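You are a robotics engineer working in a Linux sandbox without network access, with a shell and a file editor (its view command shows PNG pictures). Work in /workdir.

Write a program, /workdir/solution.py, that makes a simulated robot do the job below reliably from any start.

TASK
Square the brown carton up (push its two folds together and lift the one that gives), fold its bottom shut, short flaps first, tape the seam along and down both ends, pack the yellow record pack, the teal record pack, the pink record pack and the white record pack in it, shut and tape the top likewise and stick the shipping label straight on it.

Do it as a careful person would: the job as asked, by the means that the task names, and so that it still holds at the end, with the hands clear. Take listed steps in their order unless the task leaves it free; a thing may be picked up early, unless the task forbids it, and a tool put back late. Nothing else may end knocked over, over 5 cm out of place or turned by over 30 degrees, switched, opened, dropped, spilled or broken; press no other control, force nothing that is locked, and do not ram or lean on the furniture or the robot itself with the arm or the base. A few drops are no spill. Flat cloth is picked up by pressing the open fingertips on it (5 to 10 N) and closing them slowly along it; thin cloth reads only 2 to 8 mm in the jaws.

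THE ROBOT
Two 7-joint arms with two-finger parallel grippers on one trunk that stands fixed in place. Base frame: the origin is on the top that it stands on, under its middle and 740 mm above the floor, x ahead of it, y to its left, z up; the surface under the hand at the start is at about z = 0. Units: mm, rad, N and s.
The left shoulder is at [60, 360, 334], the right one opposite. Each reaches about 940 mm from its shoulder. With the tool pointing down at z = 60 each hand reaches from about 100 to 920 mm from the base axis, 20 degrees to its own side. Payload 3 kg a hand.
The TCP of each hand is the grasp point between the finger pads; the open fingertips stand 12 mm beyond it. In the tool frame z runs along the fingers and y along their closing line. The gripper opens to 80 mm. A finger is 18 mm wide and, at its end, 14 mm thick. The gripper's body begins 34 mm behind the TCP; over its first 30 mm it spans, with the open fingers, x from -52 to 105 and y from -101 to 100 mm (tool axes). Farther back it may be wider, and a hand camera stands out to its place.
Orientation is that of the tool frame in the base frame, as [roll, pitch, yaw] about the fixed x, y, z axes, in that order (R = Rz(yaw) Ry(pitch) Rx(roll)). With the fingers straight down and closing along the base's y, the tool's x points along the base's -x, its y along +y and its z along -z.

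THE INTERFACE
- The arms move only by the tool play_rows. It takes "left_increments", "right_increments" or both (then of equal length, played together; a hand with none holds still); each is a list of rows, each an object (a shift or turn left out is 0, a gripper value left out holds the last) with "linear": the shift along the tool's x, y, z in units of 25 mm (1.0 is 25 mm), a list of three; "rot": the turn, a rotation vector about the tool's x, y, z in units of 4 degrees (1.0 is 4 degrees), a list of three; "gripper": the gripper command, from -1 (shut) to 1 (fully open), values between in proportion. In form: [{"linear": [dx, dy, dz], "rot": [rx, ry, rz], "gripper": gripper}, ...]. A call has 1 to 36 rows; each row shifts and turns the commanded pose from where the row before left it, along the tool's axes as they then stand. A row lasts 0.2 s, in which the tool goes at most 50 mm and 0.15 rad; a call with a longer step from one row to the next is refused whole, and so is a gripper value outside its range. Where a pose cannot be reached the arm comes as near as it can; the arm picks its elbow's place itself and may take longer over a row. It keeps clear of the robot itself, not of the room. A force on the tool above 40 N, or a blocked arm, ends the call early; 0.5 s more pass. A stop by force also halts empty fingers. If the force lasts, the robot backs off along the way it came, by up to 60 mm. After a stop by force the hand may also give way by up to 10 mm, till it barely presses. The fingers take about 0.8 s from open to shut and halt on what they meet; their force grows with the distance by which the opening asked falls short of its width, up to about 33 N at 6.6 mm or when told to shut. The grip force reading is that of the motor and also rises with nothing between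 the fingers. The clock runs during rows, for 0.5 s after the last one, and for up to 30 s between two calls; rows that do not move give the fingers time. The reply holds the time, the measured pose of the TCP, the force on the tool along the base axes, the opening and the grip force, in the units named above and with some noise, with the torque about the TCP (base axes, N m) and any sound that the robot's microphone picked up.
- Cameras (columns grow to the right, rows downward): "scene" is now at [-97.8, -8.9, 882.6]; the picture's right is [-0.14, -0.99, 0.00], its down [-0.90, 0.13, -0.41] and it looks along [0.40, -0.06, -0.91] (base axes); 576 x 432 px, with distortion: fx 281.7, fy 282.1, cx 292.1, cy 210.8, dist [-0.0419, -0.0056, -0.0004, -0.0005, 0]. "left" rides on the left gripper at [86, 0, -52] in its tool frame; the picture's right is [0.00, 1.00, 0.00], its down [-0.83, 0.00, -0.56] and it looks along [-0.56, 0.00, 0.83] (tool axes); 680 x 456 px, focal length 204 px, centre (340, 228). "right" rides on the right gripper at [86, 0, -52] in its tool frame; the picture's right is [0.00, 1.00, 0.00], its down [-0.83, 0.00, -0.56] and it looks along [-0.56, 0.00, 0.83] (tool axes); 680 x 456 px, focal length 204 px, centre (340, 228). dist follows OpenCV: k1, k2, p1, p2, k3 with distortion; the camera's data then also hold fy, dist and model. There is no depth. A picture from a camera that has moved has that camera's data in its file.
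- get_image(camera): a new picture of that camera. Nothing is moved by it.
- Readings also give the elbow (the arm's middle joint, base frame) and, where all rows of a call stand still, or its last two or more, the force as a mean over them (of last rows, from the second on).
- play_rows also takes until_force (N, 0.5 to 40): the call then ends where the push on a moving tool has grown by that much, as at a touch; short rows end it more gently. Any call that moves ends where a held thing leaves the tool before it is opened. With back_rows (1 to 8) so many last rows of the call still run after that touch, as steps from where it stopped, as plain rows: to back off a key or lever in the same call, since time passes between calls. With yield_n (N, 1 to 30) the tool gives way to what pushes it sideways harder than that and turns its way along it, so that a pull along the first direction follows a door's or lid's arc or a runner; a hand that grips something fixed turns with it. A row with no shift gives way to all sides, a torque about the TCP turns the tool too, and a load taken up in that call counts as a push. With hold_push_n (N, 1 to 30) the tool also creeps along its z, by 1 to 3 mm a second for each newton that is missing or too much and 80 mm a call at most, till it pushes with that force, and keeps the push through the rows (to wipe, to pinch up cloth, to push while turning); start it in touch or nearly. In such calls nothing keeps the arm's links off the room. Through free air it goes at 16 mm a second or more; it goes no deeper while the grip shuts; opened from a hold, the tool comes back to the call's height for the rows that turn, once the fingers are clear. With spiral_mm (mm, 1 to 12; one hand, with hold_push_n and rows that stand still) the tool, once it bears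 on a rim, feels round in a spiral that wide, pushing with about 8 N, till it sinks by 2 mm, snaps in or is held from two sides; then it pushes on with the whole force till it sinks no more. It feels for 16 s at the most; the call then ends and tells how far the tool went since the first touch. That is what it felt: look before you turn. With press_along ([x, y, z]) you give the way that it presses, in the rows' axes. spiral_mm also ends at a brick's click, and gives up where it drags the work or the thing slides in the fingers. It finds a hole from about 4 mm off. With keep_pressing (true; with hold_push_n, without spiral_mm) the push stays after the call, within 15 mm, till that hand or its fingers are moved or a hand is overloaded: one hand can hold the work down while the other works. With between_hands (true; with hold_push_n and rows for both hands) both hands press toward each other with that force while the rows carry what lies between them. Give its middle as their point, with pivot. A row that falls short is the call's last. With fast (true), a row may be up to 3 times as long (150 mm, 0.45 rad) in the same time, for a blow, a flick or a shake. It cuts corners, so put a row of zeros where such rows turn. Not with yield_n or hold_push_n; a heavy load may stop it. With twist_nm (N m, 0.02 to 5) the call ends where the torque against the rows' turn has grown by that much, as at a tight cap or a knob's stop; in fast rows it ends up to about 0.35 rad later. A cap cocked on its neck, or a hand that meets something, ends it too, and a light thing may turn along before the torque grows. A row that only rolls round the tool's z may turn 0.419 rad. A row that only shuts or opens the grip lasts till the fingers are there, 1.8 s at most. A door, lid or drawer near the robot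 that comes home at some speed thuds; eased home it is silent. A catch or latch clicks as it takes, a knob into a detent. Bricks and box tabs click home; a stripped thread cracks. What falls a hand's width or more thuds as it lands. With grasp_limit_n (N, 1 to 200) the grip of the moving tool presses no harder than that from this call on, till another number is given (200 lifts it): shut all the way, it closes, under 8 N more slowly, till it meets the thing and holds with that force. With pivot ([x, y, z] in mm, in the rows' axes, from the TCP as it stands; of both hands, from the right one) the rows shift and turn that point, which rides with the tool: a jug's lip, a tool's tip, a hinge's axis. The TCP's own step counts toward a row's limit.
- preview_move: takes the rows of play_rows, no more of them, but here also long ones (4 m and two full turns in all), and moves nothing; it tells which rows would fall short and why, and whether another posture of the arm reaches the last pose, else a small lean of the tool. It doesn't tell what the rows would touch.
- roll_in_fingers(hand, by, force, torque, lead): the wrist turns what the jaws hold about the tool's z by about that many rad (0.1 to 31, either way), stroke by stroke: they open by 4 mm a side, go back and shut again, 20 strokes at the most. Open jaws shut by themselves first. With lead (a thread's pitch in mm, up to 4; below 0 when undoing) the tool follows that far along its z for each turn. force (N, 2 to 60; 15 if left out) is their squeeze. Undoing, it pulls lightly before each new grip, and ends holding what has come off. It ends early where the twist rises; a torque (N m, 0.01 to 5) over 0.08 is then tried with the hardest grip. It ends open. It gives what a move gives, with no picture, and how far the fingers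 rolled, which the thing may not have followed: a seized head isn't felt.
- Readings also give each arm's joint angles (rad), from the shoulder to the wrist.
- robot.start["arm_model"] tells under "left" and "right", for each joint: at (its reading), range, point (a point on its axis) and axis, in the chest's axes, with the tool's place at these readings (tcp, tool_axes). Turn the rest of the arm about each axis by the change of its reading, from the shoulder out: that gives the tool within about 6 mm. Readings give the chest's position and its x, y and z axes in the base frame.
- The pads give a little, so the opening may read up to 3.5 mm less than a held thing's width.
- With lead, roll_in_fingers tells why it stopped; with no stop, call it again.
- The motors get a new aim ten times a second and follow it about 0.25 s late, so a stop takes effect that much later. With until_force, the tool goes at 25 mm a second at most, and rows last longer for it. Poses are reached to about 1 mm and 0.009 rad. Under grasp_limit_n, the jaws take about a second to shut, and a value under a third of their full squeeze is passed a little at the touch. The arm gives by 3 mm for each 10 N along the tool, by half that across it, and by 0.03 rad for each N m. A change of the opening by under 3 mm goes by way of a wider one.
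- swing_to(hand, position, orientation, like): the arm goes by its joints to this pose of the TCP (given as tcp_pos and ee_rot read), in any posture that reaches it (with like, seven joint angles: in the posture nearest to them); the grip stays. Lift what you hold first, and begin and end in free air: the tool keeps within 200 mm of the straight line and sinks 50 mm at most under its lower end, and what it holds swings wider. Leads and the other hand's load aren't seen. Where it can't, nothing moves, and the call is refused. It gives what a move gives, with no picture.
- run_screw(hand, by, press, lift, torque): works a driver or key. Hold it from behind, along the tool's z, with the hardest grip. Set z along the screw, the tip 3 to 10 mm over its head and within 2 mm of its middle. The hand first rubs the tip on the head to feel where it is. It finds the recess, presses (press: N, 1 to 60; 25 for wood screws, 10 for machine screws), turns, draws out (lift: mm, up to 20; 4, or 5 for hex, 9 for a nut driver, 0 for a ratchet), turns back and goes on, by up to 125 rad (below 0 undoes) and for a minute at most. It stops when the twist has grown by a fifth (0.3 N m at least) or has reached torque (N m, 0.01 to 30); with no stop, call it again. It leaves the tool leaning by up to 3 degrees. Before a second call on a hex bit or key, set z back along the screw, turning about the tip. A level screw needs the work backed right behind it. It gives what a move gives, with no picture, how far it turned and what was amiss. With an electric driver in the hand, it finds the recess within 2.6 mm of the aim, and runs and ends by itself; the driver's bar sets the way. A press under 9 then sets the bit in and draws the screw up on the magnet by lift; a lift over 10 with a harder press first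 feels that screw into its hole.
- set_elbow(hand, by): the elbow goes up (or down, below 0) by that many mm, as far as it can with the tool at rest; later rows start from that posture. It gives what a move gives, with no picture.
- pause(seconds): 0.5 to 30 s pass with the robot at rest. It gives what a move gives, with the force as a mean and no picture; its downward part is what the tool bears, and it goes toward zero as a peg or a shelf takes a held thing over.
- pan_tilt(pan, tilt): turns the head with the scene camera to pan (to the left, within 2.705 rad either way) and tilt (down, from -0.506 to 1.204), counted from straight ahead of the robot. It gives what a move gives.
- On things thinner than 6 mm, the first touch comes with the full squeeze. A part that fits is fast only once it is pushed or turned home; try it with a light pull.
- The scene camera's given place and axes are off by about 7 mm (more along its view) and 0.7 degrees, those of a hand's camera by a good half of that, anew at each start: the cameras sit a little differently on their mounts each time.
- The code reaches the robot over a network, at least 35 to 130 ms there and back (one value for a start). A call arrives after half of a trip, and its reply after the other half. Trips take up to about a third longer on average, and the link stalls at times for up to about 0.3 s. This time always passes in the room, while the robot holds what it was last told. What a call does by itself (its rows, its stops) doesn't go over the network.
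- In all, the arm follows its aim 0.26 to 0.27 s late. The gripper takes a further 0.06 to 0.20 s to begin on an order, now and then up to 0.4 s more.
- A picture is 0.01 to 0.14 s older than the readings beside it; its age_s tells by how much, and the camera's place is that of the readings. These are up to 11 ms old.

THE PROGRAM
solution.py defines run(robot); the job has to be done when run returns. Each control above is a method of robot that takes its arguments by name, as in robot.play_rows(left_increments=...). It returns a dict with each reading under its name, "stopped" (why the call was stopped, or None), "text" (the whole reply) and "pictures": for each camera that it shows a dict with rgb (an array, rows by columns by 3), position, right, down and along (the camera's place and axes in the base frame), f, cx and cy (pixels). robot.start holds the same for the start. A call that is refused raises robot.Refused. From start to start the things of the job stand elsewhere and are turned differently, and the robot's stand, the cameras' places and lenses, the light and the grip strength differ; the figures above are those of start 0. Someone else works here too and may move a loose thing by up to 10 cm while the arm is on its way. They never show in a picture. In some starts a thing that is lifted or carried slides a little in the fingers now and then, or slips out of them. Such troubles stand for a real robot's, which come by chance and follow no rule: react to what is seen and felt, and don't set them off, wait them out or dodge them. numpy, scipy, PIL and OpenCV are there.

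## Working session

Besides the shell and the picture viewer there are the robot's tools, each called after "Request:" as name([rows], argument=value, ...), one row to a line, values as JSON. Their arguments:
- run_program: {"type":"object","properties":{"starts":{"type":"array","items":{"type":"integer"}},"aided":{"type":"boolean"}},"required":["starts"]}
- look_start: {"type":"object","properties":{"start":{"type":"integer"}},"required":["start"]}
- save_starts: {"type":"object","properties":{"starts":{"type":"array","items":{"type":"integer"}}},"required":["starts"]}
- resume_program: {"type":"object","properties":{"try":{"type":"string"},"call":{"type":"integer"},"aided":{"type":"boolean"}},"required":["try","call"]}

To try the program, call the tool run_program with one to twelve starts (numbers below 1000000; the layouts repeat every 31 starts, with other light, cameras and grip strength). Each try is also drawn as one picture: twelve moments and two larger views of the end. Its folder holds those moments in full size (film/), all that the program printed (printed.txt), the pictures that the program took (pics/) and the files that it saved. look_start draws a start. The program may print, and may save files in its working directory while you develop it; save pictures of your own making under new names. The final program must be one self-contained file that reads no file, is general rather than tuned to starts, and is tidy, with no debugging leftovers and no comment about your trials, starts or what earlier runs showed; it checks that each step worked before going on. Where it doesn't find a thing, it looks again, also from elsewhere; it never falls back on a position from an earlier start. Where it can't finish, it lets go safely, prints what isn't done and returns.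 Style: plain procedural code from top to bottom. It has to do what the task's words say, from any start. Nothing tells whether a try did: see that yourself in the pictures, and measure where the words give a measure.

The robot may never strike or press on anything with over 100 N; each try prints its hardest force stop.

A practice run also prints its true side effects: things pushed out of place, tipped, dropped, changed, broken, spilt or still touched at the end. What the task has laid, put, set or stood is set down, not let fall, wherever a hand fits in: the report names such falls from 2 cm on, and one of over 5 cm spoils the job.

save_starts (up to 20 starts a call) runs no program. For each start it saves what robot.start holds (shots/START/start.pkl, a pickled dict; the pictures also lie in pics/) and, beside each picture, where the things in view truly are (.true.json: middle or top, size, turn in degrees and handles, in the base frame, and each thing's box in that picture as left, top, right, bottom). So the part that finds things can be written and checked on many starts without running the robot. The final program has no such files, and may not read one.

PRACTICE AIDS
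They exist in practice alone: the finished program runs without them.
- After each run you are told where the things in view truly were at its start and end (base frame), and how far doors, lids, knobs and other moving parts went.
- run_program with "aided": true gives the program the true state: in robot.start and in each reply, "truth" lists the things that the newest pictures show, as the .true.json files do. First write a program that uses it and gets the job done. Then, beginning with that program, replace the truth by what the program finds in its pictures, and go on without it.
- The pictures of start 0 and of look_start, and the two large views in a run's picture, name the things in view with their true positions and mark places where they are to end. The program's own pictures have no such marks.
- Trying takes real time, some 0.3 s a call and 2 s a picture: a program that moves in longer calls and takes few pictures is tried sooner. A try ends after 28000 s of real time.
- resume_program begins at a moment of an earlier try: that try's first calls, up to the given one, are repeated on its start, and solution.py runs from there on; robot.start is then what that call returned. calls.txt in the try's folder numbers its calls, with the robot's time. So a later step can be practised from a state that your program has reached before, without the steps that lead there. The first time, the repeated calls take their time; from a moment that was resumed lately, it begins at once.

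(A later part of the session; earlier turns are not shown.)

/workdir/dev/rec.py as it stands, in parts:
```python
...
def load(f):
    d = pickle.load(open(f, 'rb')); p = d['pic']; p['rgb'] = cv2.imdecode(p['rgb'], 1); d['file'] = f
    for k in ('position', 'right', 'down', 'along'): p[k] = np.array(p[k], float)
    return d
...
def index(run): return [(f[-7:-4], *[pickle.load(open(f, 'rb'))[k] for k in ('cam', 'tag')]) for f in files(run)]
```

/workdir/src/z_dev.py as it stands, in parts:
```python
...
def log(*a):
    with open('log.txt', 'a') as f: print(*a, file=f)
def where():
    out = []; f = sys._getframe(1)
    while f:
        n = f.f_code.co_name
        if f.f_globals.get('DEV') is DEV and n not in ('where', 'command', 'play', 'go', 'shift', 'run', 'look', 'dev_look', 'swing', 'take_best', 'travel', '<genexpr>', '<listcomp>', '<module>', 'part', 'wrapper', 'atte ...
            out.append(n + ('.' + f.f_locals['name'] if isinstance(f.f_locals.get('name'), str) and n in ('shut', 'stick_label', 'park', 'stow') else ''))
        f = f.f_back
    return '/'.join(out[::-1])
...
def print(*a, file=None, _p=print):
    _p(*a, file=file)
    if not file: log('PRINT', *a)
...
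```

```bash
cd /workdir; sed -n 360,700p src/d_job.py
```

```text
    return dict(
        ready=both([at_short_flaps(rim, u, 0, 60), at_short_flaps(rim, u, 0, 8)]),
        fold_short=both([at_short_flaps(rim, u, a) for a in (*range(0, 81, 10), *range(86, last + 1, 2))]),
        leave=both([at_short_flaps(rim, u, a) for a in (85, 70, 55)] + [at_short_flaps(rim, u, 20, 45, 92)]),
        over={L: [on_short_flaps(rim - 100 * u, u, 125), on_short_flaps(rim, u, 125), on_short_flaps(rim, u, 60)],
              R: [at_far_flap(rim + 70 * u, u, 0, -30, 50), at_far_flap(rim + 60 * u, u, first, 20),
                  at_far_flap(rim, u, first, 20)]},
        hold={L: [on_short_flaps(rim, u, up) for up in (4, 2, 0, -2)]},
        fold_far={R: [at_far_flap(rim, u, a) for a in fold + [92]]},
        spring={R: [at_far_flap(rim, u, a) for a in (70, 50, 30, 20)]},
        out={L: [on_short_flaps(rim, u, 125), at_near_flap(rim, u, first, 15, 40 - first)],
             R: [behind_wall(rim, u, 15, 60), behind_wall(rim, u, 15)]},
        brace={L: [at_near_flap(rim, u, first, 12)], R: [behind_wall(rim, u)]},
        fold_near={L: [at_near_flap(rim, u, a) for a in fold[:-1] + [89]]},
        change={L: [at_near_flap(rim, u, a) for a in (70, 50, 30)]
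                + [at_near_flap(rim, u, 20, 0, 40), astride(rim, u, 20, 10, 50)],
                R: [behind_wall(rim, u)] * 3 + [behind_wall(rim, u, 15), behind_wall(rim, u, 15, 60)]},
        again={R: [at_far_flap(rim + 8 * u, u, a) for a in (15, 30, 50, 70, 82, 85, 88, 90, 92)]},
        press={L: [astride(rim, u, a) for a in (15, 30, 50, 70, 82, 85, 88, 90)] + [astride(rim, u, 90, -2)]},
        away={R: [at_far_flap(rim + 8 * u, u, 90, 4), at_far_flap(rim + 40 * u, u, 90, 20),
                  at_far_flap(rim + 80 * u + 30 * np.cross(Z, u), u, 90, 70)]})


def shut():
    """Folds the upper flaps shut, the short ones first.  The left hand stays on them."""
    open_at, creased_at = (-69, 25) if top_up(STATE['rim'][0]) else (0, 47)
    for _ in range(3):
        rim, u = STATE['rim']
        later = {L: [astride(rim, u, 90, 12), beside_seam(rim, u, 12), beside_seam(rim, u, 0)]}
        hop_both(script([*shutting(rim, u).values(), later]), [carton(92), carton(38, 190 - 180 * sin(open_at))])
        if see_upright(look(L, R, SCENE), 0, open_at, open_at):
            break
    flaps = dict(over=(51, open_at, open_at), brace=(86, open_at, creased_at), again=(87, creased_at, creased_at),
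                 press=(90, creased_at, 90))
    for name in shutting(*STATE['rim']):
        if name in flaps:
            see_upright(look(L, R, SCENE), *flaps[name])
        play(shutting(*STATE['rim'])[name], dict(ready={L: 0, R: 0}, over={L: 80}).get(name), retries=2,
             stride=25 if name in ('ready', 'leave', 'over', 'out', 'change', 'away') else 8,
             rest=12 if name.startswith('fold') else 2)
    if abs(bear_down(L, 9)[2]) > 6:
        raise Trouble('the flaps do not lie flat')


def in_long_flaps(rim, u, angle, off=0, up=0):
    """Hand poses with the shut fingertips on the inside of the long flaps, these being bent outward by angle."""
    return {hand: touching(*on_flap(rim + 91.5 * out - 20 * u + up * Z, -out, angle, 74 - angle / 10, off),
                           leaning(out, max(6 - angle / 10, -3), out))
            for hand, out in ((L, np.cross(u, Z)), (R, np.cross(Z, u)))}


def splay():
    """Bends the long top flaps outward, so that a hand can set the packs right down in the carton."""
    def ways(stages):
        return both([in_long_flaps(*STATE['rim'], *stage) for stage in stages])

    outward = [(angle,) for angle in (*range(0, 121, 10), 124, 127, 130)]
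    for _ in range(3):
        hop_both(ways([(0, 10, 60), (0, 10)] + outward), [carton(92)])
        if see_upright(look(L, R, SCENE), 0, 0, 0):
            break
    play(ways([(0, 10, 60)]), {L: 0, R: 0}, rest=4)
    play(ways([(0, 10)]), stride=10)
    play(ways(outward), stride=7, rest=8, retries=1)
    play(ways([(angle,) for angle in range(120, 69, -10)]), stride=8)
    play({hand: [moved(AIM[hand], 90 * Z)] for hand in (L, R)})
    travel(L, ASIDE[L], [carton(92, 350)])


# ---------------------------------------------------------------- packing

PACK_GRIP = vec(-6, 0, 177), rot(Y, -5) @ frame(-Z, X)  # the tool's pose from the middle of a pack's bottom
SLOTS = ((71, 8), (36, 6.5), (-71, -8), (-17.5, 0))     # how far beyond the middle each pack stands, and its lean


def holding(foot, axes, grip=PACK_GRIP):
    return foot + axes @ grip[0], axes @ grip[1]


def into_slot(slot, lean, grip=PACK_GRIP):
    """The way down into the carton; the pack leans so that a finger fits between it and the wall."""
    rim, u = STATE['rim']
    foot = vec(*rim[:2], 8 + 16 * abs(sin(lean))) - 4 * u
    return [holding(foot + (slot - inward * np.sign(lean)) * np.cross(Z, u) + up * Z,
                    rot(u, lean) @ rot(Z, azimuth(u)), grip) for up, inward in ((315, 12), (28, 12), (10, 0))]


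def stow(name, slot, lean):
    """Stands a pack in the carton."""
    def plan(pack):
        ways = []
        for axes in (pack['axes'], rot(Z, 180) @ pack['axes']):
            spin = wrapped(azimuth(STATE['rim'][1]) - azimuth(axes[:, 0]) - 75) + 75
            ways.append([holding(pack['centre'] + (up - 92) * Z, axes) for up in (100, 0, 245)]
                        + [holding(vec(min(430, STATE['corner'][0]), -450, 265), rot(Z, spin / 3) @ axes),
                           holding(vec(380, -200, 315), rot(Z, spin * 2 / 3) @ axes)] + into_slot(slot, lean))
        return ways

    go(R, *take_pack(name, plan, [carton(92, 350)])[:3])
    see_upright(look(SCENE), 0, -69, -69)
    go(R, into_slot(slot, lean)[0])
    way = into_slot(slot, lean, see_held_pack(name))
    go(R, *way, stride=18)
    if not feel({R: -18 * Z}, 4):
        raise Trouble('the %s pack does not meet the bottom of the carton' % name)
    let_go(R, 39)
    shift(R, 22 * (Z - AIM[R][1][:, 2]), stride=8)
    shift(R, 110 * Z)
    see_upright(look(R), 0, -69, -69)


# ---------------------------------------------------------------- taping
# The gun's x runs along its handle toward the roller, and its z along the roll's axis.

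GUN_GRIP = vec(-42, -17, 7), frame(vec(sin(33), 0, -cos(33)), X)  # the tool's pose in the gun's frame
ROLLER = vec(141, -51, 0)
GUN_BALLS = np.array([(*(vec(*centre) - GUN_GRIP[0]) @ GUN_GRIP[1], radius) for *centre, radius in
                      [(138, -48, 15, 20), (138, -48, -15, 20), (105, -30, 0, 32), (-90, -17, 0, 20), (-140, -17, 0, 20)]
                      + [(36 + 26 * cos(a), 9 + 26 * sin(a), 0, 33) for a in range(0, 360, 60)]])


def over_gun(gun, up, grip=GUN_GRIP):
    """The hand's pose over the gun; it leans away from the arm's own base where the gun lies close to it."""
    p, axes = holding(gun['centre'], gun['axes'], grip)
    outward = rot(gun['axes'][:, 0], np.clip(0.55 * (235 - length((p - SHOULDER[R])[:2])), 0, 22))
    return p + up * outward @ Z, outward @ axes


def take_gun():
    for _ in range(5):
        hop(R, [over_gun(THINGS['gun'], up) for up in (70, 0, 100)], work=[carton(2)])
        go(R, grip=50)
        if not see_gun(look(R)):
            continue
        gun = THINGS['gun']
        STATE.setdefault('gun place', gun)
        go(R, over_gun(gun, 45))
        settle(R)
        go(R, over_gun(gun, 0), stride=12, retries=1)
        if lift(R, [over_gun(gun, 100)], 15, 30):
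            del THINGS['gun']
            LOAD[R] = GUN_BALLS
            return
        go(R, over_gun(gun, 70), grip=50)
    raise Trouble('the tape gun cannot be gripped')


def put_gun_back():
    place = dict(STATE['gun place'])
    place['centre'] = place['centre'] - Y * np.clip(235 - length((over_gun(place, 0)[0] - SHOULDER[R])[:2]), 0, 35)
    hop(R, [over_gun(place, up) for up in (90, 0, 70)], work=[carton(2)])
    go(R, over_gun(place, 25, see_held_gun()), stride=15)
    if not feel({R: -35 * Z}, 2.5, 1):
        raise Trouble('the tape gun does not meet the table')
    let_go(R, 50)
    go(R, over_gun(place, 75), stride=20)
    THINGS['gun'] = place


def on_seam(grip, along, up, lean, beyond=0, roll=0):
    """The hand's pose with the roller's axis at this place over the seam, the gun leaning ahead by lean."""
    rim, u = STATE['rim']
    far = np.cross(Z, u)
    axes = rot(u, roll) @ frame(far, -Z * cos(lean) - u * sin(lean))
    return holding(rim + along * u + beyond * far + (up + 2) * Z - axes @ ROLLER, axes, grip)


def tape():
    """Rolls tape up the left end, along the seam and down the right end, while the left hand holds the flaps."""
    def way(*stages):
        return [on_seam(grip, *stage) for stage in stages]

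    see_upright(look(L, R, SCENE), 90, 90, 90)
    take_gun()
    grip = GUN_GRIP
    lead = way((230, 53, 10, 135, 21), (-60, 53, 10, 135, 21), (-122, 38, 7, 40), (-142, 5, 5), (-140, -60, 2))
    begun = lead + way((-118, -60, 2), (-118, 10, 2), (-88, 10, 0))
    whole = begun + way((70, 10, 51), (121, 10, 51), (121, -62, 51), (121, -62, 41), (170, 0, 45))
    traced = trace(R, postures(R, lead[0]), whole)
    costs = strain(R, traced, alone=True) + strain(R, trace(R, traced[0], begun))
    take_best([(cost, {R: q}, None) for cost, q in zip(costs, traced[0])], [carton(2)])
    go(R, *lead[1:], stride=30, rest=2)
    weight = -force(R)[2]
    grip = see_held_gun()
    HEARD.clear()
    go(R, *way((-128, -60, 2)), stride=8)
    go(R, *way((-110, -60, 2)), stride=2, rest=2)
    go(R, *way((-110, -3, 2), (-110, 5, 2), (-107, 10, 2), (-97, 10, 2), (-88, 9, 0)), stride=4, rest=2, retries=1)
    if 'rip' not in HEARD:
        raise Trouble('the tape does not come off the roll')
    rim, u = STATE['rim']
    go(L, astride(rim, u, 90, 12), beside_seam(rim, u, 12), stride=10)
    go(L, beside_seam(rim, u, -2), stride=2, rest=2, retries=1)
    bear_down(L, 10)
    go(R, *way((-20, 8, 22)), stride=10, rest=2, retries=1)
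    lower = bear_down(R, 5, weight)
    go(R, *[moved(pose, lower) for pose in way((70, 7, 51), (105, 7, 51))], stride=10, retries=1)
    go(R, *way((113, 7, 51), (122, 5, 51), (126, -2, 51), (124, -10, 51), (116, -12, 51), (116, -62, 51)), stride=4)
    for lean in (42, 39, 36):
        go(R, *way((116, -62, lean)), stride=3, rest=2)
        if 'snap' in HEARD:
            break
    else:
        raise Trouble('the tape is not cut')
    go(R, *way((135, -60, 45), (170, 0, 45)), stride=15)
    go(L, beside_seam(rim, u, 20), beside_seam(rim - 60 * u, u, 70))
    travel(L, ASIDE[L], [carton(2)])
    put_gun_back()
    see_upright(look(SCENE), 90, 90, 90)


# ---------------------------------------------------------------- labelling
# A label's place is its middle and the direction from there to the end by which it is taken.

def at_label(middle, free, back, up, slope=38):
    """The hand's pose at the label's corner, the fingers pointing across the label and down by slope."""
    out = np.cross(free, Z)
    return middle + 47 * free + (33 + back) * out + (up - 3) * Z, frame(-out * cos(slope) - Z * sin(slope), -free)


def on_label(middle, free, along, across, up):
    out = np.cross(free, Z)
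    side = rot(Z, 35) @ -out
    return touching(middle + along * free + across * out - 8 * side + up * Z, Z, leaning(side, 26, side))


def take_label():
    """Pinches the corner that sticks out of the feeder, lifts the label off and tells which hand has it."""
    def way():
        return [at_label(*STATE['label'], *stage) for stage in ((50, 110), (30, 12), (0, 0), (0, 20), (0, 100), (0, 160))]

    for _ in range(4):
        travel(R, ASIDE[R], [carton(2)])
        see_label(look(SCENE))
        hand = L if ranked(L, way(), [carton(2)])[0][0] < 0.9 else R
        hop(hand, way(), work=[carton(2)])
        if see_label(look(hand)):
            go(hand, way()[1], grip=46, stride=30)
            if see_label(look(hand)):
                break
            shift(hand, 100 * Z)
        travel(L, ASIDE[L], [carton(2)])
    go(hand, way()[1])
    settle(hand)
    go(hand, way()[2], stride=10, rest=1)
    go(hand, way()[3], grip=0, stride=5, rest=2)
    go(hand, way()[4], stride=10)
    go(hand, way()[5])
    LOAD[hand] = np.array([(x, 0, 35, 40) for x in (20, 80)])
    return hand


def labelling(hand):
    """The moves by which one hand lays the label on the near flap, and the other pins it and wipes it down."""
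    rim, u = STATE['rim']
    middle, helper = rim + 47 * np.cross(u, Z) + 2 * Z, other(hand)

    def held(*stages):
        return {hand: [at_label(middle - along * u, -u, back, up, 60) for along, back, up in stages]}

    def pressed(*stages):
        return {helper: [on_label(middle, -u, *stage) for stage in stages]}

    return dict(ready={**held((0, -10, 110)), **pressed((-70, -70, 60))},
                lay=held((0, -34, 64), (0, -17, 48), (0, -9, 27)),
                pin=pressed((-45, -27, 25), (-45, -27, 9), (-45, -27, 6)),
                fix=pressed((-45, -27, 0), (-15, -27, 0), (-25, -18, 0)),
                loose=held((0, -8, 32)),
                peel=held((30, 12, 32), (50, 25, 45)),
                away=held((170, 40, 120) if hand == L else (50, 100, 120)),
                wipe=pressed(*[(side * along, across, 0) for side, across in ((1, -27), (-1, -9), (1, 9), (-1, 27))
                               for along in (-46, 46)]))


def stick_label():
    hand = take_label()
    helper = other(hand)
    hop_both(script(labelling(hand).values()), [carton(2)])
    see_upright(look(L, R, SCENE), 90, 90, 90)
    for name, move in labelling(hand).items():
        if name in ('fix', 'wipe'):
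            for pose in move[helper]:
                slide(helper, pose, 5, 7)
        else:
            play(move, dict(ready={helper: 0}, loose={hand: 14}).get(name), rest=2, retries=1,
                 stride=25 if name in ('ready', 'away') else 6)
        if name == 'lay':
            see_laid_label(look(L, R, SCENE))
        if name == 'pin' and not feel({helper: -12 * Z}, 2, 0.6):
            raise Trouble('the label is not under the hand')
    LOAD.pop(hand)
    shift(helper, 90 * Z)
    for arm in (hand, helper):
        travel(arm, ASIDE[arm], [carton(2)])
    see_laid_label(look(SCENE))


# ---------------------------------------------------------------- the job

def job():
    """(what, step, arguments) for each step, in their order."""
    return ([('finding the things', survey, ())]
            + [('standing the %s pack aside' % name, park, (name,)) for name in reversed(PACKS)]
            + [('dragging the carton into the clear', drag, ()),
               ('squaring the carton up', square, ()),
               ('standing it up', stand_up, ()),
               ('folding the bottom shut', shut, ()),
               ('taping the bottom', tape, ()),
               ('turning the carton over', turn_over, ()),
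               ('opening the top', splay, ())]
            + [('packing the %s pack' % name, stow, (name, *slot)) for name, slot in zip(PACKS, SLOTS)]
            + [('folding the top shut', shut, ()),
               ('taping the top', tape, ()),
               ('sticking the label on', stick_label, ())])


def run(robot):
    STATE.update(robot=robot, readings=robot.start)
    AIM.update({hand: measured(hand) for hand in (L, R)})
    todo = job()
    while todo:
        what, step, arguments = todo[0]
        try:
            step(*arguments)
        except Trouble as trouble:
            print('Stopped at %s: %s.' % (what, trouble))
            print('Not done:', '; '.join(what for what, _, _ in todo))
            return
        todo.pop(0)
```

```bash
cd /workdir/dev; cat rec.py show.py vis.py ed.py; python3 -c "
import rec
print(rec.index('064_start8'))"; cat ../shots/3/pics/*scene.true.json | head -c 2500; ls ../shots/3 ../shots/3/pics
```

```text
import pickle, glob, cv2, numpy as np
def load(f):
    d = pickle.load(open(f, 'rb')); p = d['pic']; p['rgb'] = cv2.imdecode(p['rgb'], 1); d['file'] = f
    for k in ('position', 'right', 'down', 'along'): p[k] = np.array(p[k], float)
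    return d
def files(run): return sorted(glob.glob(f'/workdir/runs/{run}/rec_*.pkl'))
def index(run): return [(f[-7:-4], *[pickle.load(open(f, 'rb'))[k] for k in ('cam', 'tag')]) for f in files(run)]
import sys; from rec import *
cols, sc = int(sys.argv[1]), float(sys.argv[2]); ims = []
for a in sys.argv[3:]:
    if 'start' in a: run = a; continue
    d = load(f'/workdir/runs/{run}/rec_{int(a):03d}.pkl'); im = np.zeros((456, 680, 3), 'u1'); r = d['pic']['rgb'][:, :, ::-1]; im[:r.shape[0], :r.shape[1]] = r
    im = cv2.resize(im, None, fx=sc, fy=sc, interpolation=cv2.INTER_AREA if sc < 1 else cv2.INTER_CUBIC); cv2.putText(im, a + d['cam'][0] + ' ' + d['tag'], (3, 12), 0, .4, (255, 0, 0)); ims.append(im)
ims += [ims[0] * 0] * (-len(ims) % cols); cv2.imwrite('/tmp/m.png', np.vstack([np.hstack(ims[k:k + cols]) for k in range(0, len(ims), cols)]))
import json, numpy as np, cv2
def load(f):
    c = json.load(open(f.replace('.png', '.json')))
    for k in ('position','right','down','along'): c[k] = np.array(c[k])
    c['rgb'] = cv2.imread(f)[:, :, ::-1].copy(); return c
def project(c, P):
    d = np.asarray(P, float) - c['position']
    z = d @ c['along']; x = d @ c['right'] / z; y = d @ c['down'] / z
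    if 'dist' in c:
        k1,k2,p1,p2,k3 = c['dist']; r2 = x*x+y*y; g = 1+k1*r2+k2*r2**2+k3*r2**3
        x, y = x*g+2*p1*x*y+p2*(r2+2*x*x), y*g+p1*(r2+2*y*y)+2*p2*x*y
    return np.stack([c['cx']+c['f']*x, c['cy']+c.get('fy',c['f'])*y], -1), z
def ortho(c, O, U, V, ur, vr, sc=2, grid=20):
    u = np.arange(ur[0], ur[1], 1/sc); v = np.arange(vr[1], vr[0], -1/sc)
    P = np.array(O,float) + u[None,:,None]*np.array(U,float) + v[:,None,None]*np.array(V,float)
    px, z = project(c, P); px[z<=0] = -10
    im = cv2.remap(c['rgb'], px[...,0].astype('f'), px[...,1].astype('f'), cv2.INTER_CUBIC)[:,:,::-1].copy()
    if grid:
        o = im.copy()
        for a in range(int(np.ceil(ur[0]/grid))*grid, ur[1], grid):
            x = int((a-ur[0])*sc); cv2.line(o,(x,0),(x,im.shape[0]),(255,255,0),1)
        for a in range(int(np.ceil(vr[0]/grid))*grid, vr[1], grid):
            y = int((vr[1]-a)*sc); cv2.line(o,(0,y),(im.shape[1],y),(255,255,0),1)
        im = cv2.addWeighted(im,.75,o,.25,0)
        for a in range(int(np.ceil(ur[0]/grid))*grid, ur[1], grid): cv2.putText(im,str(a),(int((a-ur[0])*sc)+1,10),0,.35,(0,255,255))
        for a in range(int(np.ceil(vr[0]/grid))*grid, vr[1], grid): cv2.putText(im,str(a),(0,int((vr[1]-a)*sc)-1),0,.35,(0,255,255))
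    return im
def sub(f, *pairs):
    p = f if f.startswith('/') else '/workdir/src/' + f + '.py'; s = open(p).read()
    for a, b in zip(pairs[::2], pairs[1::2]):
        assert s.count(a) == 1, (s.count(a), a[:70]); s = s.replace(a, b)
    open(p, 'w').write(s)
def fn(f, new):
    import re
    p = '/workdir/src/' + f + '.py'; s = open(p).read(); new = new.strip('\n')
    name = re.match(r'def (\w+)', new)[1]; a = s.index('def %s(' % name) if s.startswith('def %s(' % name) else s.index('\ndef %s(' % name) + 1
    m = re.search(r'\n+(?=\S)|\n*\Z', s[a:]); open(p, 'w').write(s[:a] + new + s[a + m.start():])
[('004', 'right', 'survey'), ('006', 'right', 'survey'), ('007', 'scene', 'survey'), ('010', 'right', 'park.white/take_pack'), ('012', 'right', 'park.white/take_pack'), ('017', 'right', 'park.white/see_held_pack'), ('024', 'right', 'park.pink/take_pack'), ('026', 'right', 'park.pink/take_pack'), ('031', 'right', 'park.pink/see_held_pack'), ('038', 'right', 'park.teal/take_pack'), ('040', 'right', 'park.teal/take_pack'), ('045', 'right', 'park.teal/see_held_pack'), ('051', 'right', 'park.yellow/take_pack'), ('053', 'right', 'park.yellow/take_pack'), ('059', 'right', 'park.yellow/see_held_pack'), ('063', 'scene', 'drag'), ('068', 'left', 'drag'), ('069', 'scene', 'drag'), ('080', 'scene', 'drag'), ('082', 'left', 'drag'), ('083', 'scene', 'drag'), ('094', 'scene', 'drag'), ('101', 'left', 'square'), ('102', 'right', 'square'), ('103', 'scene', 'square'), ('115', 'left', 'square'), ('116', 'right', 'square'), ('117', 'scene', 'square'), ('122', 'left', 'stand_up/carry'), ('123', 'right', 'stand_up/carry'), ('124', 'scene', 'stand_up/carry'), ('135', 'left', 'shut'), ('136', 'right', 'shut'), ('137', 'scene', 'shut'), ('141', 'left', 'shut.over'), ('142', 'right', 'shut.over'),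 ('143', 'scene', 'shut.over'), ('149', 'left', 'shut.brace'), ('150', 'right', 'shut.brace'), ('151', 'scene', 'shut.brace'), ('155', 'left', 'shut.again'), ('156', 'right', 'shut.again'), ('157', 'scene', 'shut.again'), ('159', 'left', 'shut.press'), ('160', 'right', 'shut.press'), ('161', 'scene', 'shut.press'), ('164', 'left', 'tape'), ('165', 'right', 'tape'), ('166', 'scene', 'tape'), ('172', 'right', 'tape/take_gun'), ('182', 'right', 'tape/see_held_gun'), ('202', 'right', 'tape/put_gun_back/see_held_gun'), ('207', 'scene', 'tape'), ('210', 'left', 'turn_over/carry'), ('211', 'right', 'turn_over/carry'), ('212', 'scene', 'turn_over/carry'), ('228', 'left', 'splay'), ('229', 'right', 'splay'), ('230', 'scene', 'splay'), ('243', 'right', 'stow.yellow/take_pack'), ('245', 'right', 'stow.yellow/take_pack'), ('249', 'scene', 'stow.yellow'), ('251', 'right', 'stow.yellow/see_held_pack'), ('257', 'right', 'stow.yellow'), ('260', 'right', 'stow.teal/take_pack'), ('262', 'right', 'stow.teal/take_pack'), ('266', 'scene', 'stow.teal'), ('268', 'right', 'stow.teal/see_held_pack'), ('274', 'right', 'stow.teal'), ('277', 'right', 'stow.pink/take_pack'), ('279', 'right', 'stow.pink/take_pack'), ('283', 'scene', 'stow.pink'), ('285', 'right', 'stow.pink/see_held_pack'), ('291', 'right', 'stow.pink'), ('295', 'right', 'stow.white/take_pack'), ('297', 'right', 'stow.white/take_pack'), ('301', 'scene', 'stow.white'), ('303', 'right', 'stow.white/see_held_pack'), ('309', 'right', 'stow.white'), ('314', 'left', 'shut'), ('315', 'right', 'shut'), ('316', 'scene', 'shut'), ('320', 'left', 'shut.over'), ('321', 'right', 'shut.over'), ('322', 'scene', 'shut.over'), ('329', 'left', 'shut.brace'), ('330', 'right', 'shut.brace'), ('331', 'scene', 'shut.brace'), ('337', 'left', 'shut.again'),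 ('338', 'right', 'shut.again'), ('339', 'scene', 'shut.again'), ('341', 'left', 'shut.press'), ('342', 'right', 'shut.press'), ('343', 'scene', 'shut.press'), ('346', 'left', 'tape'), ('347', 'right', 'tape'), ('348', 'scene', 'tape'), ('353', 'right', 'tape/take_gun'), ('365', 'right', 'tape/see_held_gun'), ('386', 'right', 'tape/put_gun_back/see_held_gun'), ('391', 'scene', 'tape'), ('394', 'scene', 'stick_label/take_label'), ('400', 'left', 'stick_label/take_label'), ('402', 'left', 'stick_label/take_label'), ('414', 'left', 'stick_label'), ('415', 'right', 'stick_label'), ('416', 'scene', 'stick_label'), ('419', 'left', 'stick_label.lay'), ('420', 'right', 'stick_label.lay'), ('421', 'scene', 'stick_label.lay'), ('438', 'scene', 'stick_label.wipe'), ('439', 'left', ''), ('440', 'right', ''), ('441', 'scene', '')]
{"time_s": 0.0, "things": [{"name": "yellow record pack", "centre": [125.0, 129.0, 92.0], "size": [184.0, 32.0, 184.0], "yaw": -67.0, "tilt": 0, "foot_top_z": [0.0, 184.0], "box": [196, 239, 266, 295]}, {"name": "brown carton inside", "top": [128.0, -148.0, 94.0], "size": [198.0, 168.0], "yaw": -85.0}, {"name": "teal record pack", "centre": [228.0, 121.0, 92.0], "size": [184.0, 32.0, 184.0], "yaw": -100.0, "tilt": 0, "foot_top_z": [0.0, 184.0], "box": [197, 221, 266, 251]}, {"name": "pink record pack", "centre": [308.0, 90.0, 92.0], "size": [184.0, 32.0, 184.0], "yaw": -91.0, "tilt": 0, "foot_top_z": [0.0, 184.0], "box": [206, 192, 272, 226]}, {"name": "white record pack", "centre": [403.0, 140.0, 92.0], "size": [184.0, 32.0, 184.0], "yaw": -98.0, "tilt": 0, "foot_top_z": [0.0, 184.0], "box": [190, 172, 254, 208]}, {"name": "shipping label", "centre": [295.0, -516.0, 75.0], "size": [76.0, 114.0, 0.0], "yaw": -85.0, "tilt": 0, "foot_top_z": [75.0, 76.0], "box":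 [397, 176, 429, 208]}, {"name": "leaflet", "centre": [543.0, -209.0, 133.0], "size": [420.0, 193.0, 265.0], "yaw": -88.0, "tilt": 0, "foot_top_z": [0.0, 265.0], "box": [252, 91, 375, 190]}, {"name": "brown carton back top flap", "centre": [389.0, -306.0, 12.0], "handles": [[426.0, -302.0, 12.0]], "moves": "turns", "axis": [-0.09, 1.0, 0.0], "pivot": [344.0, -310.0, 12.0], "now": 0.0, "shut_open": [90.0, 0.0], "box": [318, 172, 375, 204]}, {"name": "label feeder", "centre": [321.0, -514.0, 38.0], "size": [120.0, 118.0, 75.0], "yaw": -85.0, "tilt": 0, "foot_top_z": [0.0, 75.0], "box": [383, 170, 430, 211]}]}../shots/3:
pics
start.pkl

../shots/3/pics:
000_left.json
000_left.png
000_left.true.json
000_right.json
000_right.png
000_right.true.json
000_scene.json
000_scene.png
000_scene.true.json
```

```bash
cd /workdir/dev; python3 - <<'E'
import cv2, numpy as np
rows=[]
for s in (3,8,14):
    ims=[]
    for c in ('scene','left','right'):
        r=cv2.imread(f'../shots/{s}/pics/000_{c}.png'); im=np.zeros((456,680,3),'u1'); im[:r.shape[0],:r.shape[1]]=r; ims.append(im[:, :r.shape[1]])
    rows.append(np.hstack(ims))
cv2.imwrite('/tmp/m0.png',np.vstack(rows))
E
python3 show.py 3 1 064_start8 4 6 7 10 12 17
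```

```text
(no output)
```

View /tmp/m0.png

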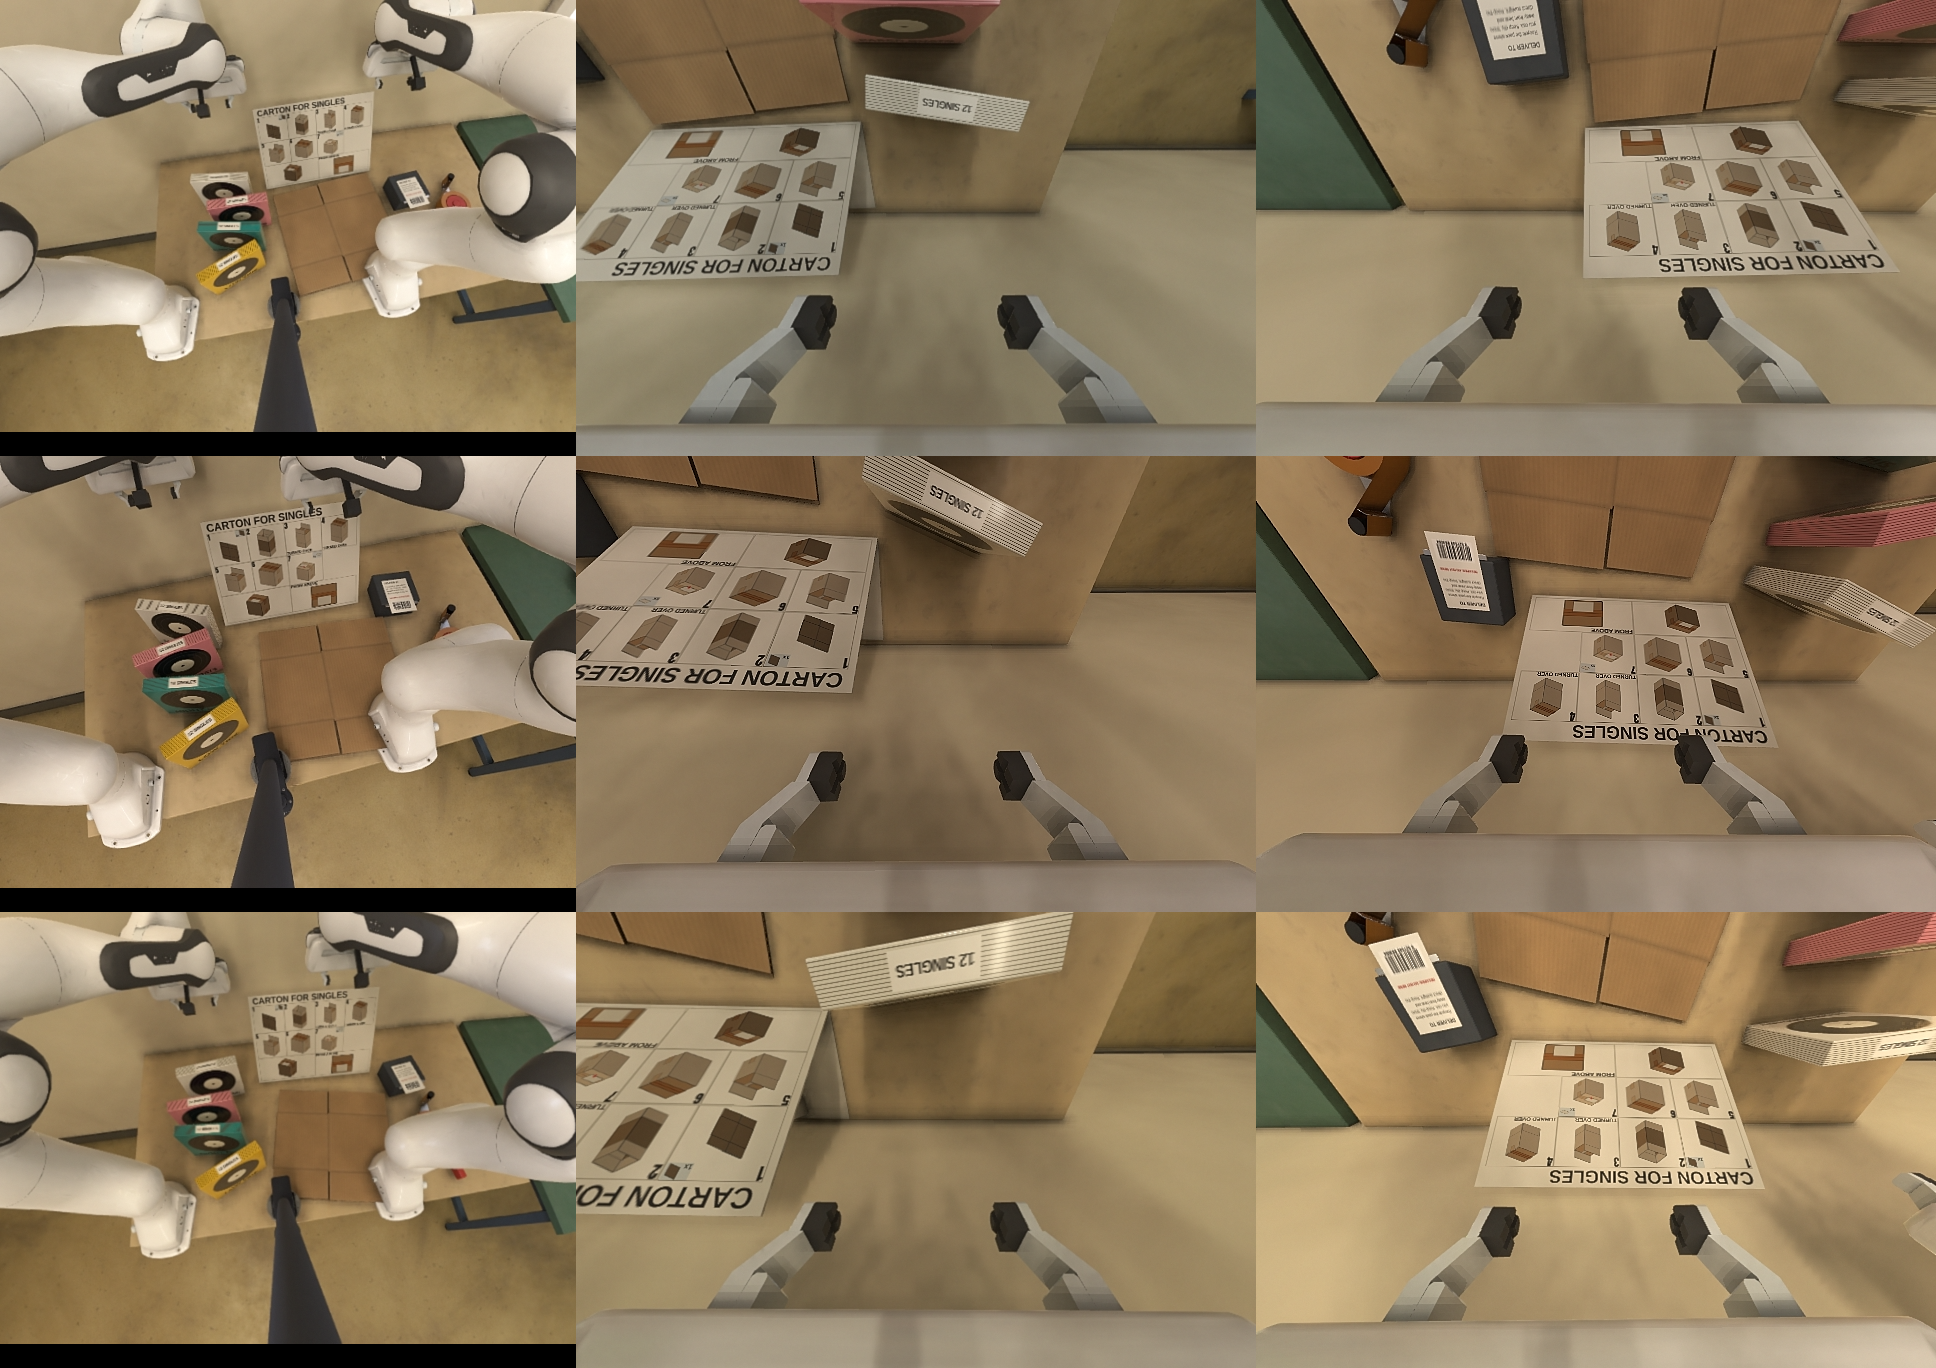

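View /tmp/m.png

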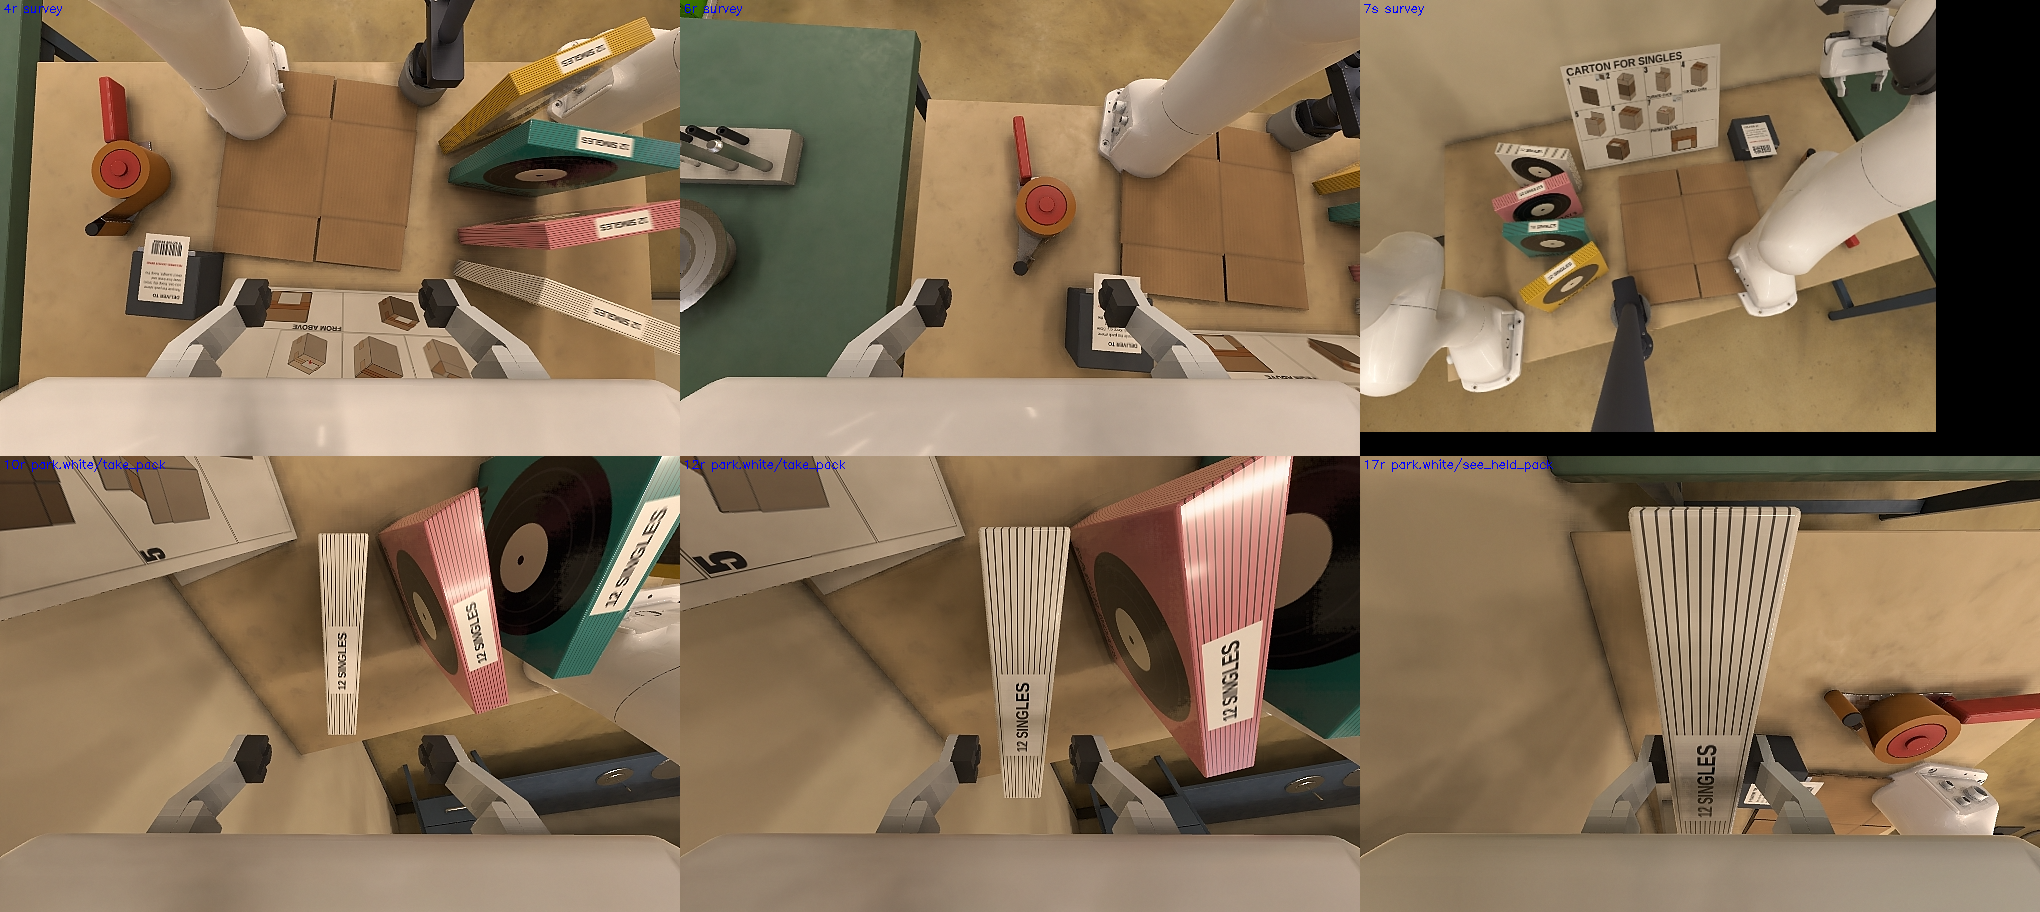

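```bash
cd /workdir/dev; python3 show.py 6 0.5 064_start8 101 102 103 115 116 117 122 123 124 135 136 137 141 142 143 149 150 151 155 156 157 159 160 161 164 165 166 210 211 212 228 229 230 249 251 257
```

```text
(no output)
```

View /tmp/m.png

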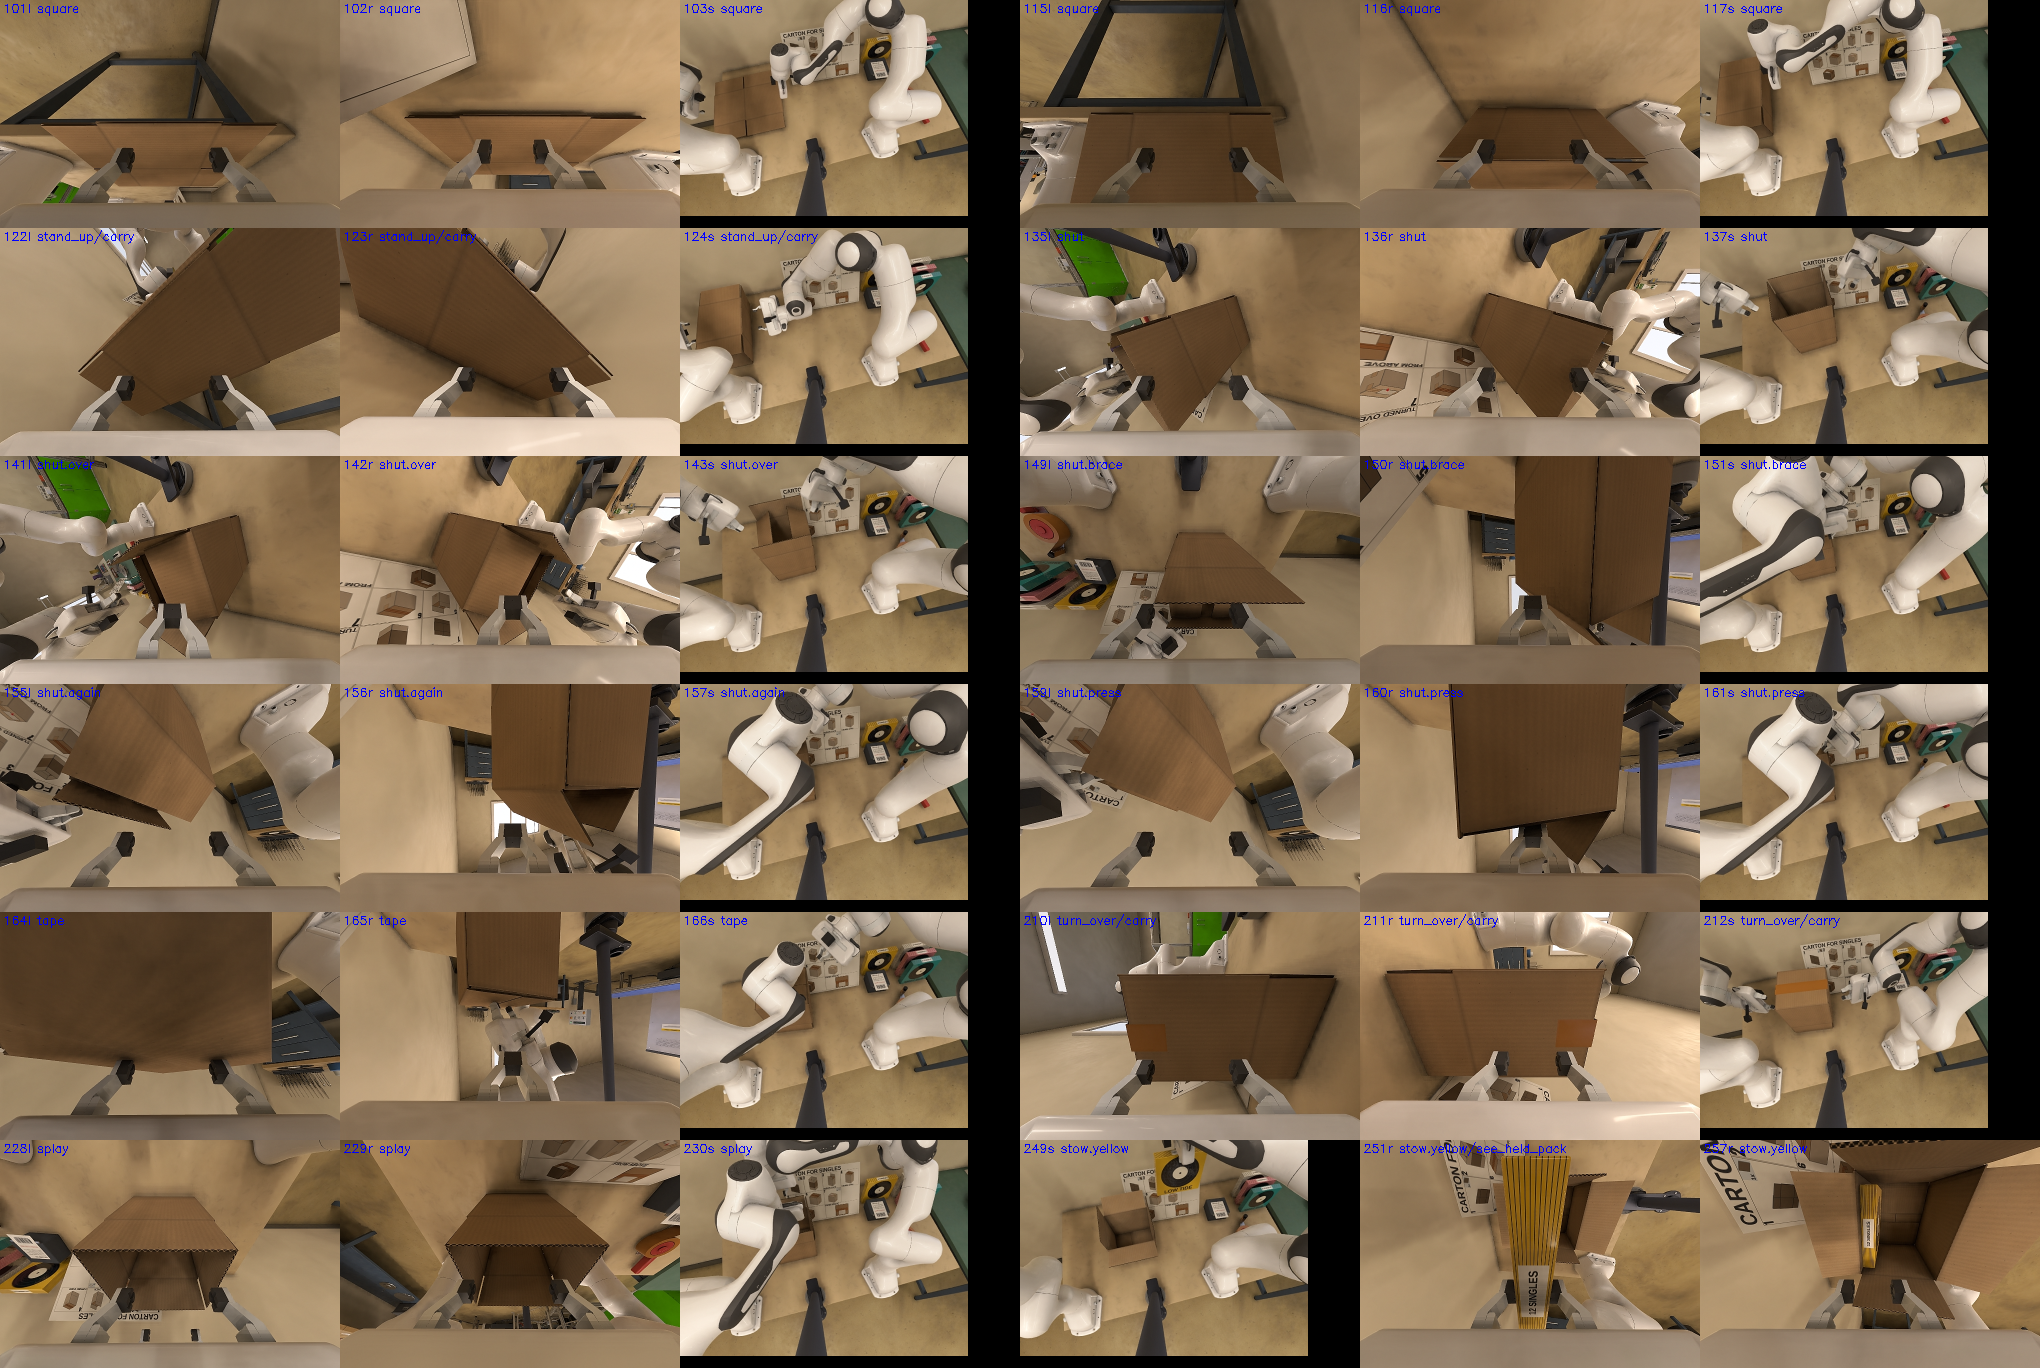

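```bash
cd /workdir/dev; cat /tmp/all0.txt | cut -c1-220; python3 - <<'E'
import pickle, numpy as np, cv2
from scipy.spatial.transform import Rotation as Ro
np.set_printoptions(precision=1, suppress=True, linewidth=200)
out=[]; ims=[]
for s in range(31):
    d=pickle.load(open(f'../shots/{s}/start.pkl','rb'))
    for h in ('left','right'):
        p=np.array(d[h+'_tcp_pos']); Q=Ro.from_euler('xyz',d[h+'_ee_rot']).as_matrix(); c=d['pictures'][h]
        e=(np.array(c['position'])-p)@Q; A=Q.T@np.array([c['right'],c['down'],c['along']]).T
        g=np.log(c['rgb']+8.).mean(2); row=[*e,c['f'],c['cx'],c['cy']]
        for side in (-1,1):
            v=(np.array([0,47*side,4])-e)@A; u=(c['cx']+c['f']*v[0]/v[2],c['cy']+c['f']*v[1]/v[2]); x0,y0=int(u[0])-45,int(u[1])-50
            w=g[y0:y0+100,x0:x0+90]; thr=(np.percentile(w,8)+np.median(w))/2
            m=cv2.morphologyEx((w<thr).astype('u1'),cv2.MORPH_OPEN,np.ones((7,7))); n,lab,st,ce=cv2.connectedComponentsWithStats(m); k=1+st[1:,4].argmax(); q=ce[k]+(x0,y0)
            r=A@np.array([(q[0]-c['cx'])/c['f'],(q[1]-c['cy'])/c['f'],1]); P=e+r*(0-e[0])/r[0]; row+=[*P[1:],st[k,4]]
            if s<10: ims.append(np.where((lab==k)[...,None],c['rgb'][y0:y0+100,x0:x0+90]+np.array([80,0,0],'u1'),c['rgb'][y0:y0+100,x0:x0+90])[...,::-1])
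        out.append(row)
out=np.array(out); print(out[:6]); print(out.mean(0)); print(out.std(0))
cv2.imwrite('/tmp/m.png',np.vstack([np.hstack(ims[k:k+10]) for k in range(0,40,10)]))
E
```

```text
[[  85.8    0.4  -51.4  204.3  340.   228.   -44.     5.8 1604.    48.7    5.  1678. ]
 [  86.9   -0.2  -52.2  204.3  340.   228.   -48.5    3.2 1653.    41.8    1.8 1614. ]
 [  86.8    0.2  -51.6  204.3  340.   228.   -47.1    0.5 1913.    47.5    0.4 1927. ]
 [  85.9   -0.2  -52.1  204.3  340.   228.   -51.     0.9 1984.    43.1    1.1 1851. ]
 [  86.5    0.6  -51.7  204.3  340.   228.   -48.6   -1.3 2054.    46.7   -1.5 1986. ]
 [  85.8   -0.2  -52.   204.3  340.   228.   -44.8    5.3 1605.    46.4    5.1 1638. ]]
[  86.4    0.   -51.8  204.3  340.   228.   -45.7    2.5 1671.8   45.2    2.5 1675.6]
[  0.4   0.4   0.3   0.    0.    0.    3.4   3.  224.1   2.7   3.1 209.5]
```

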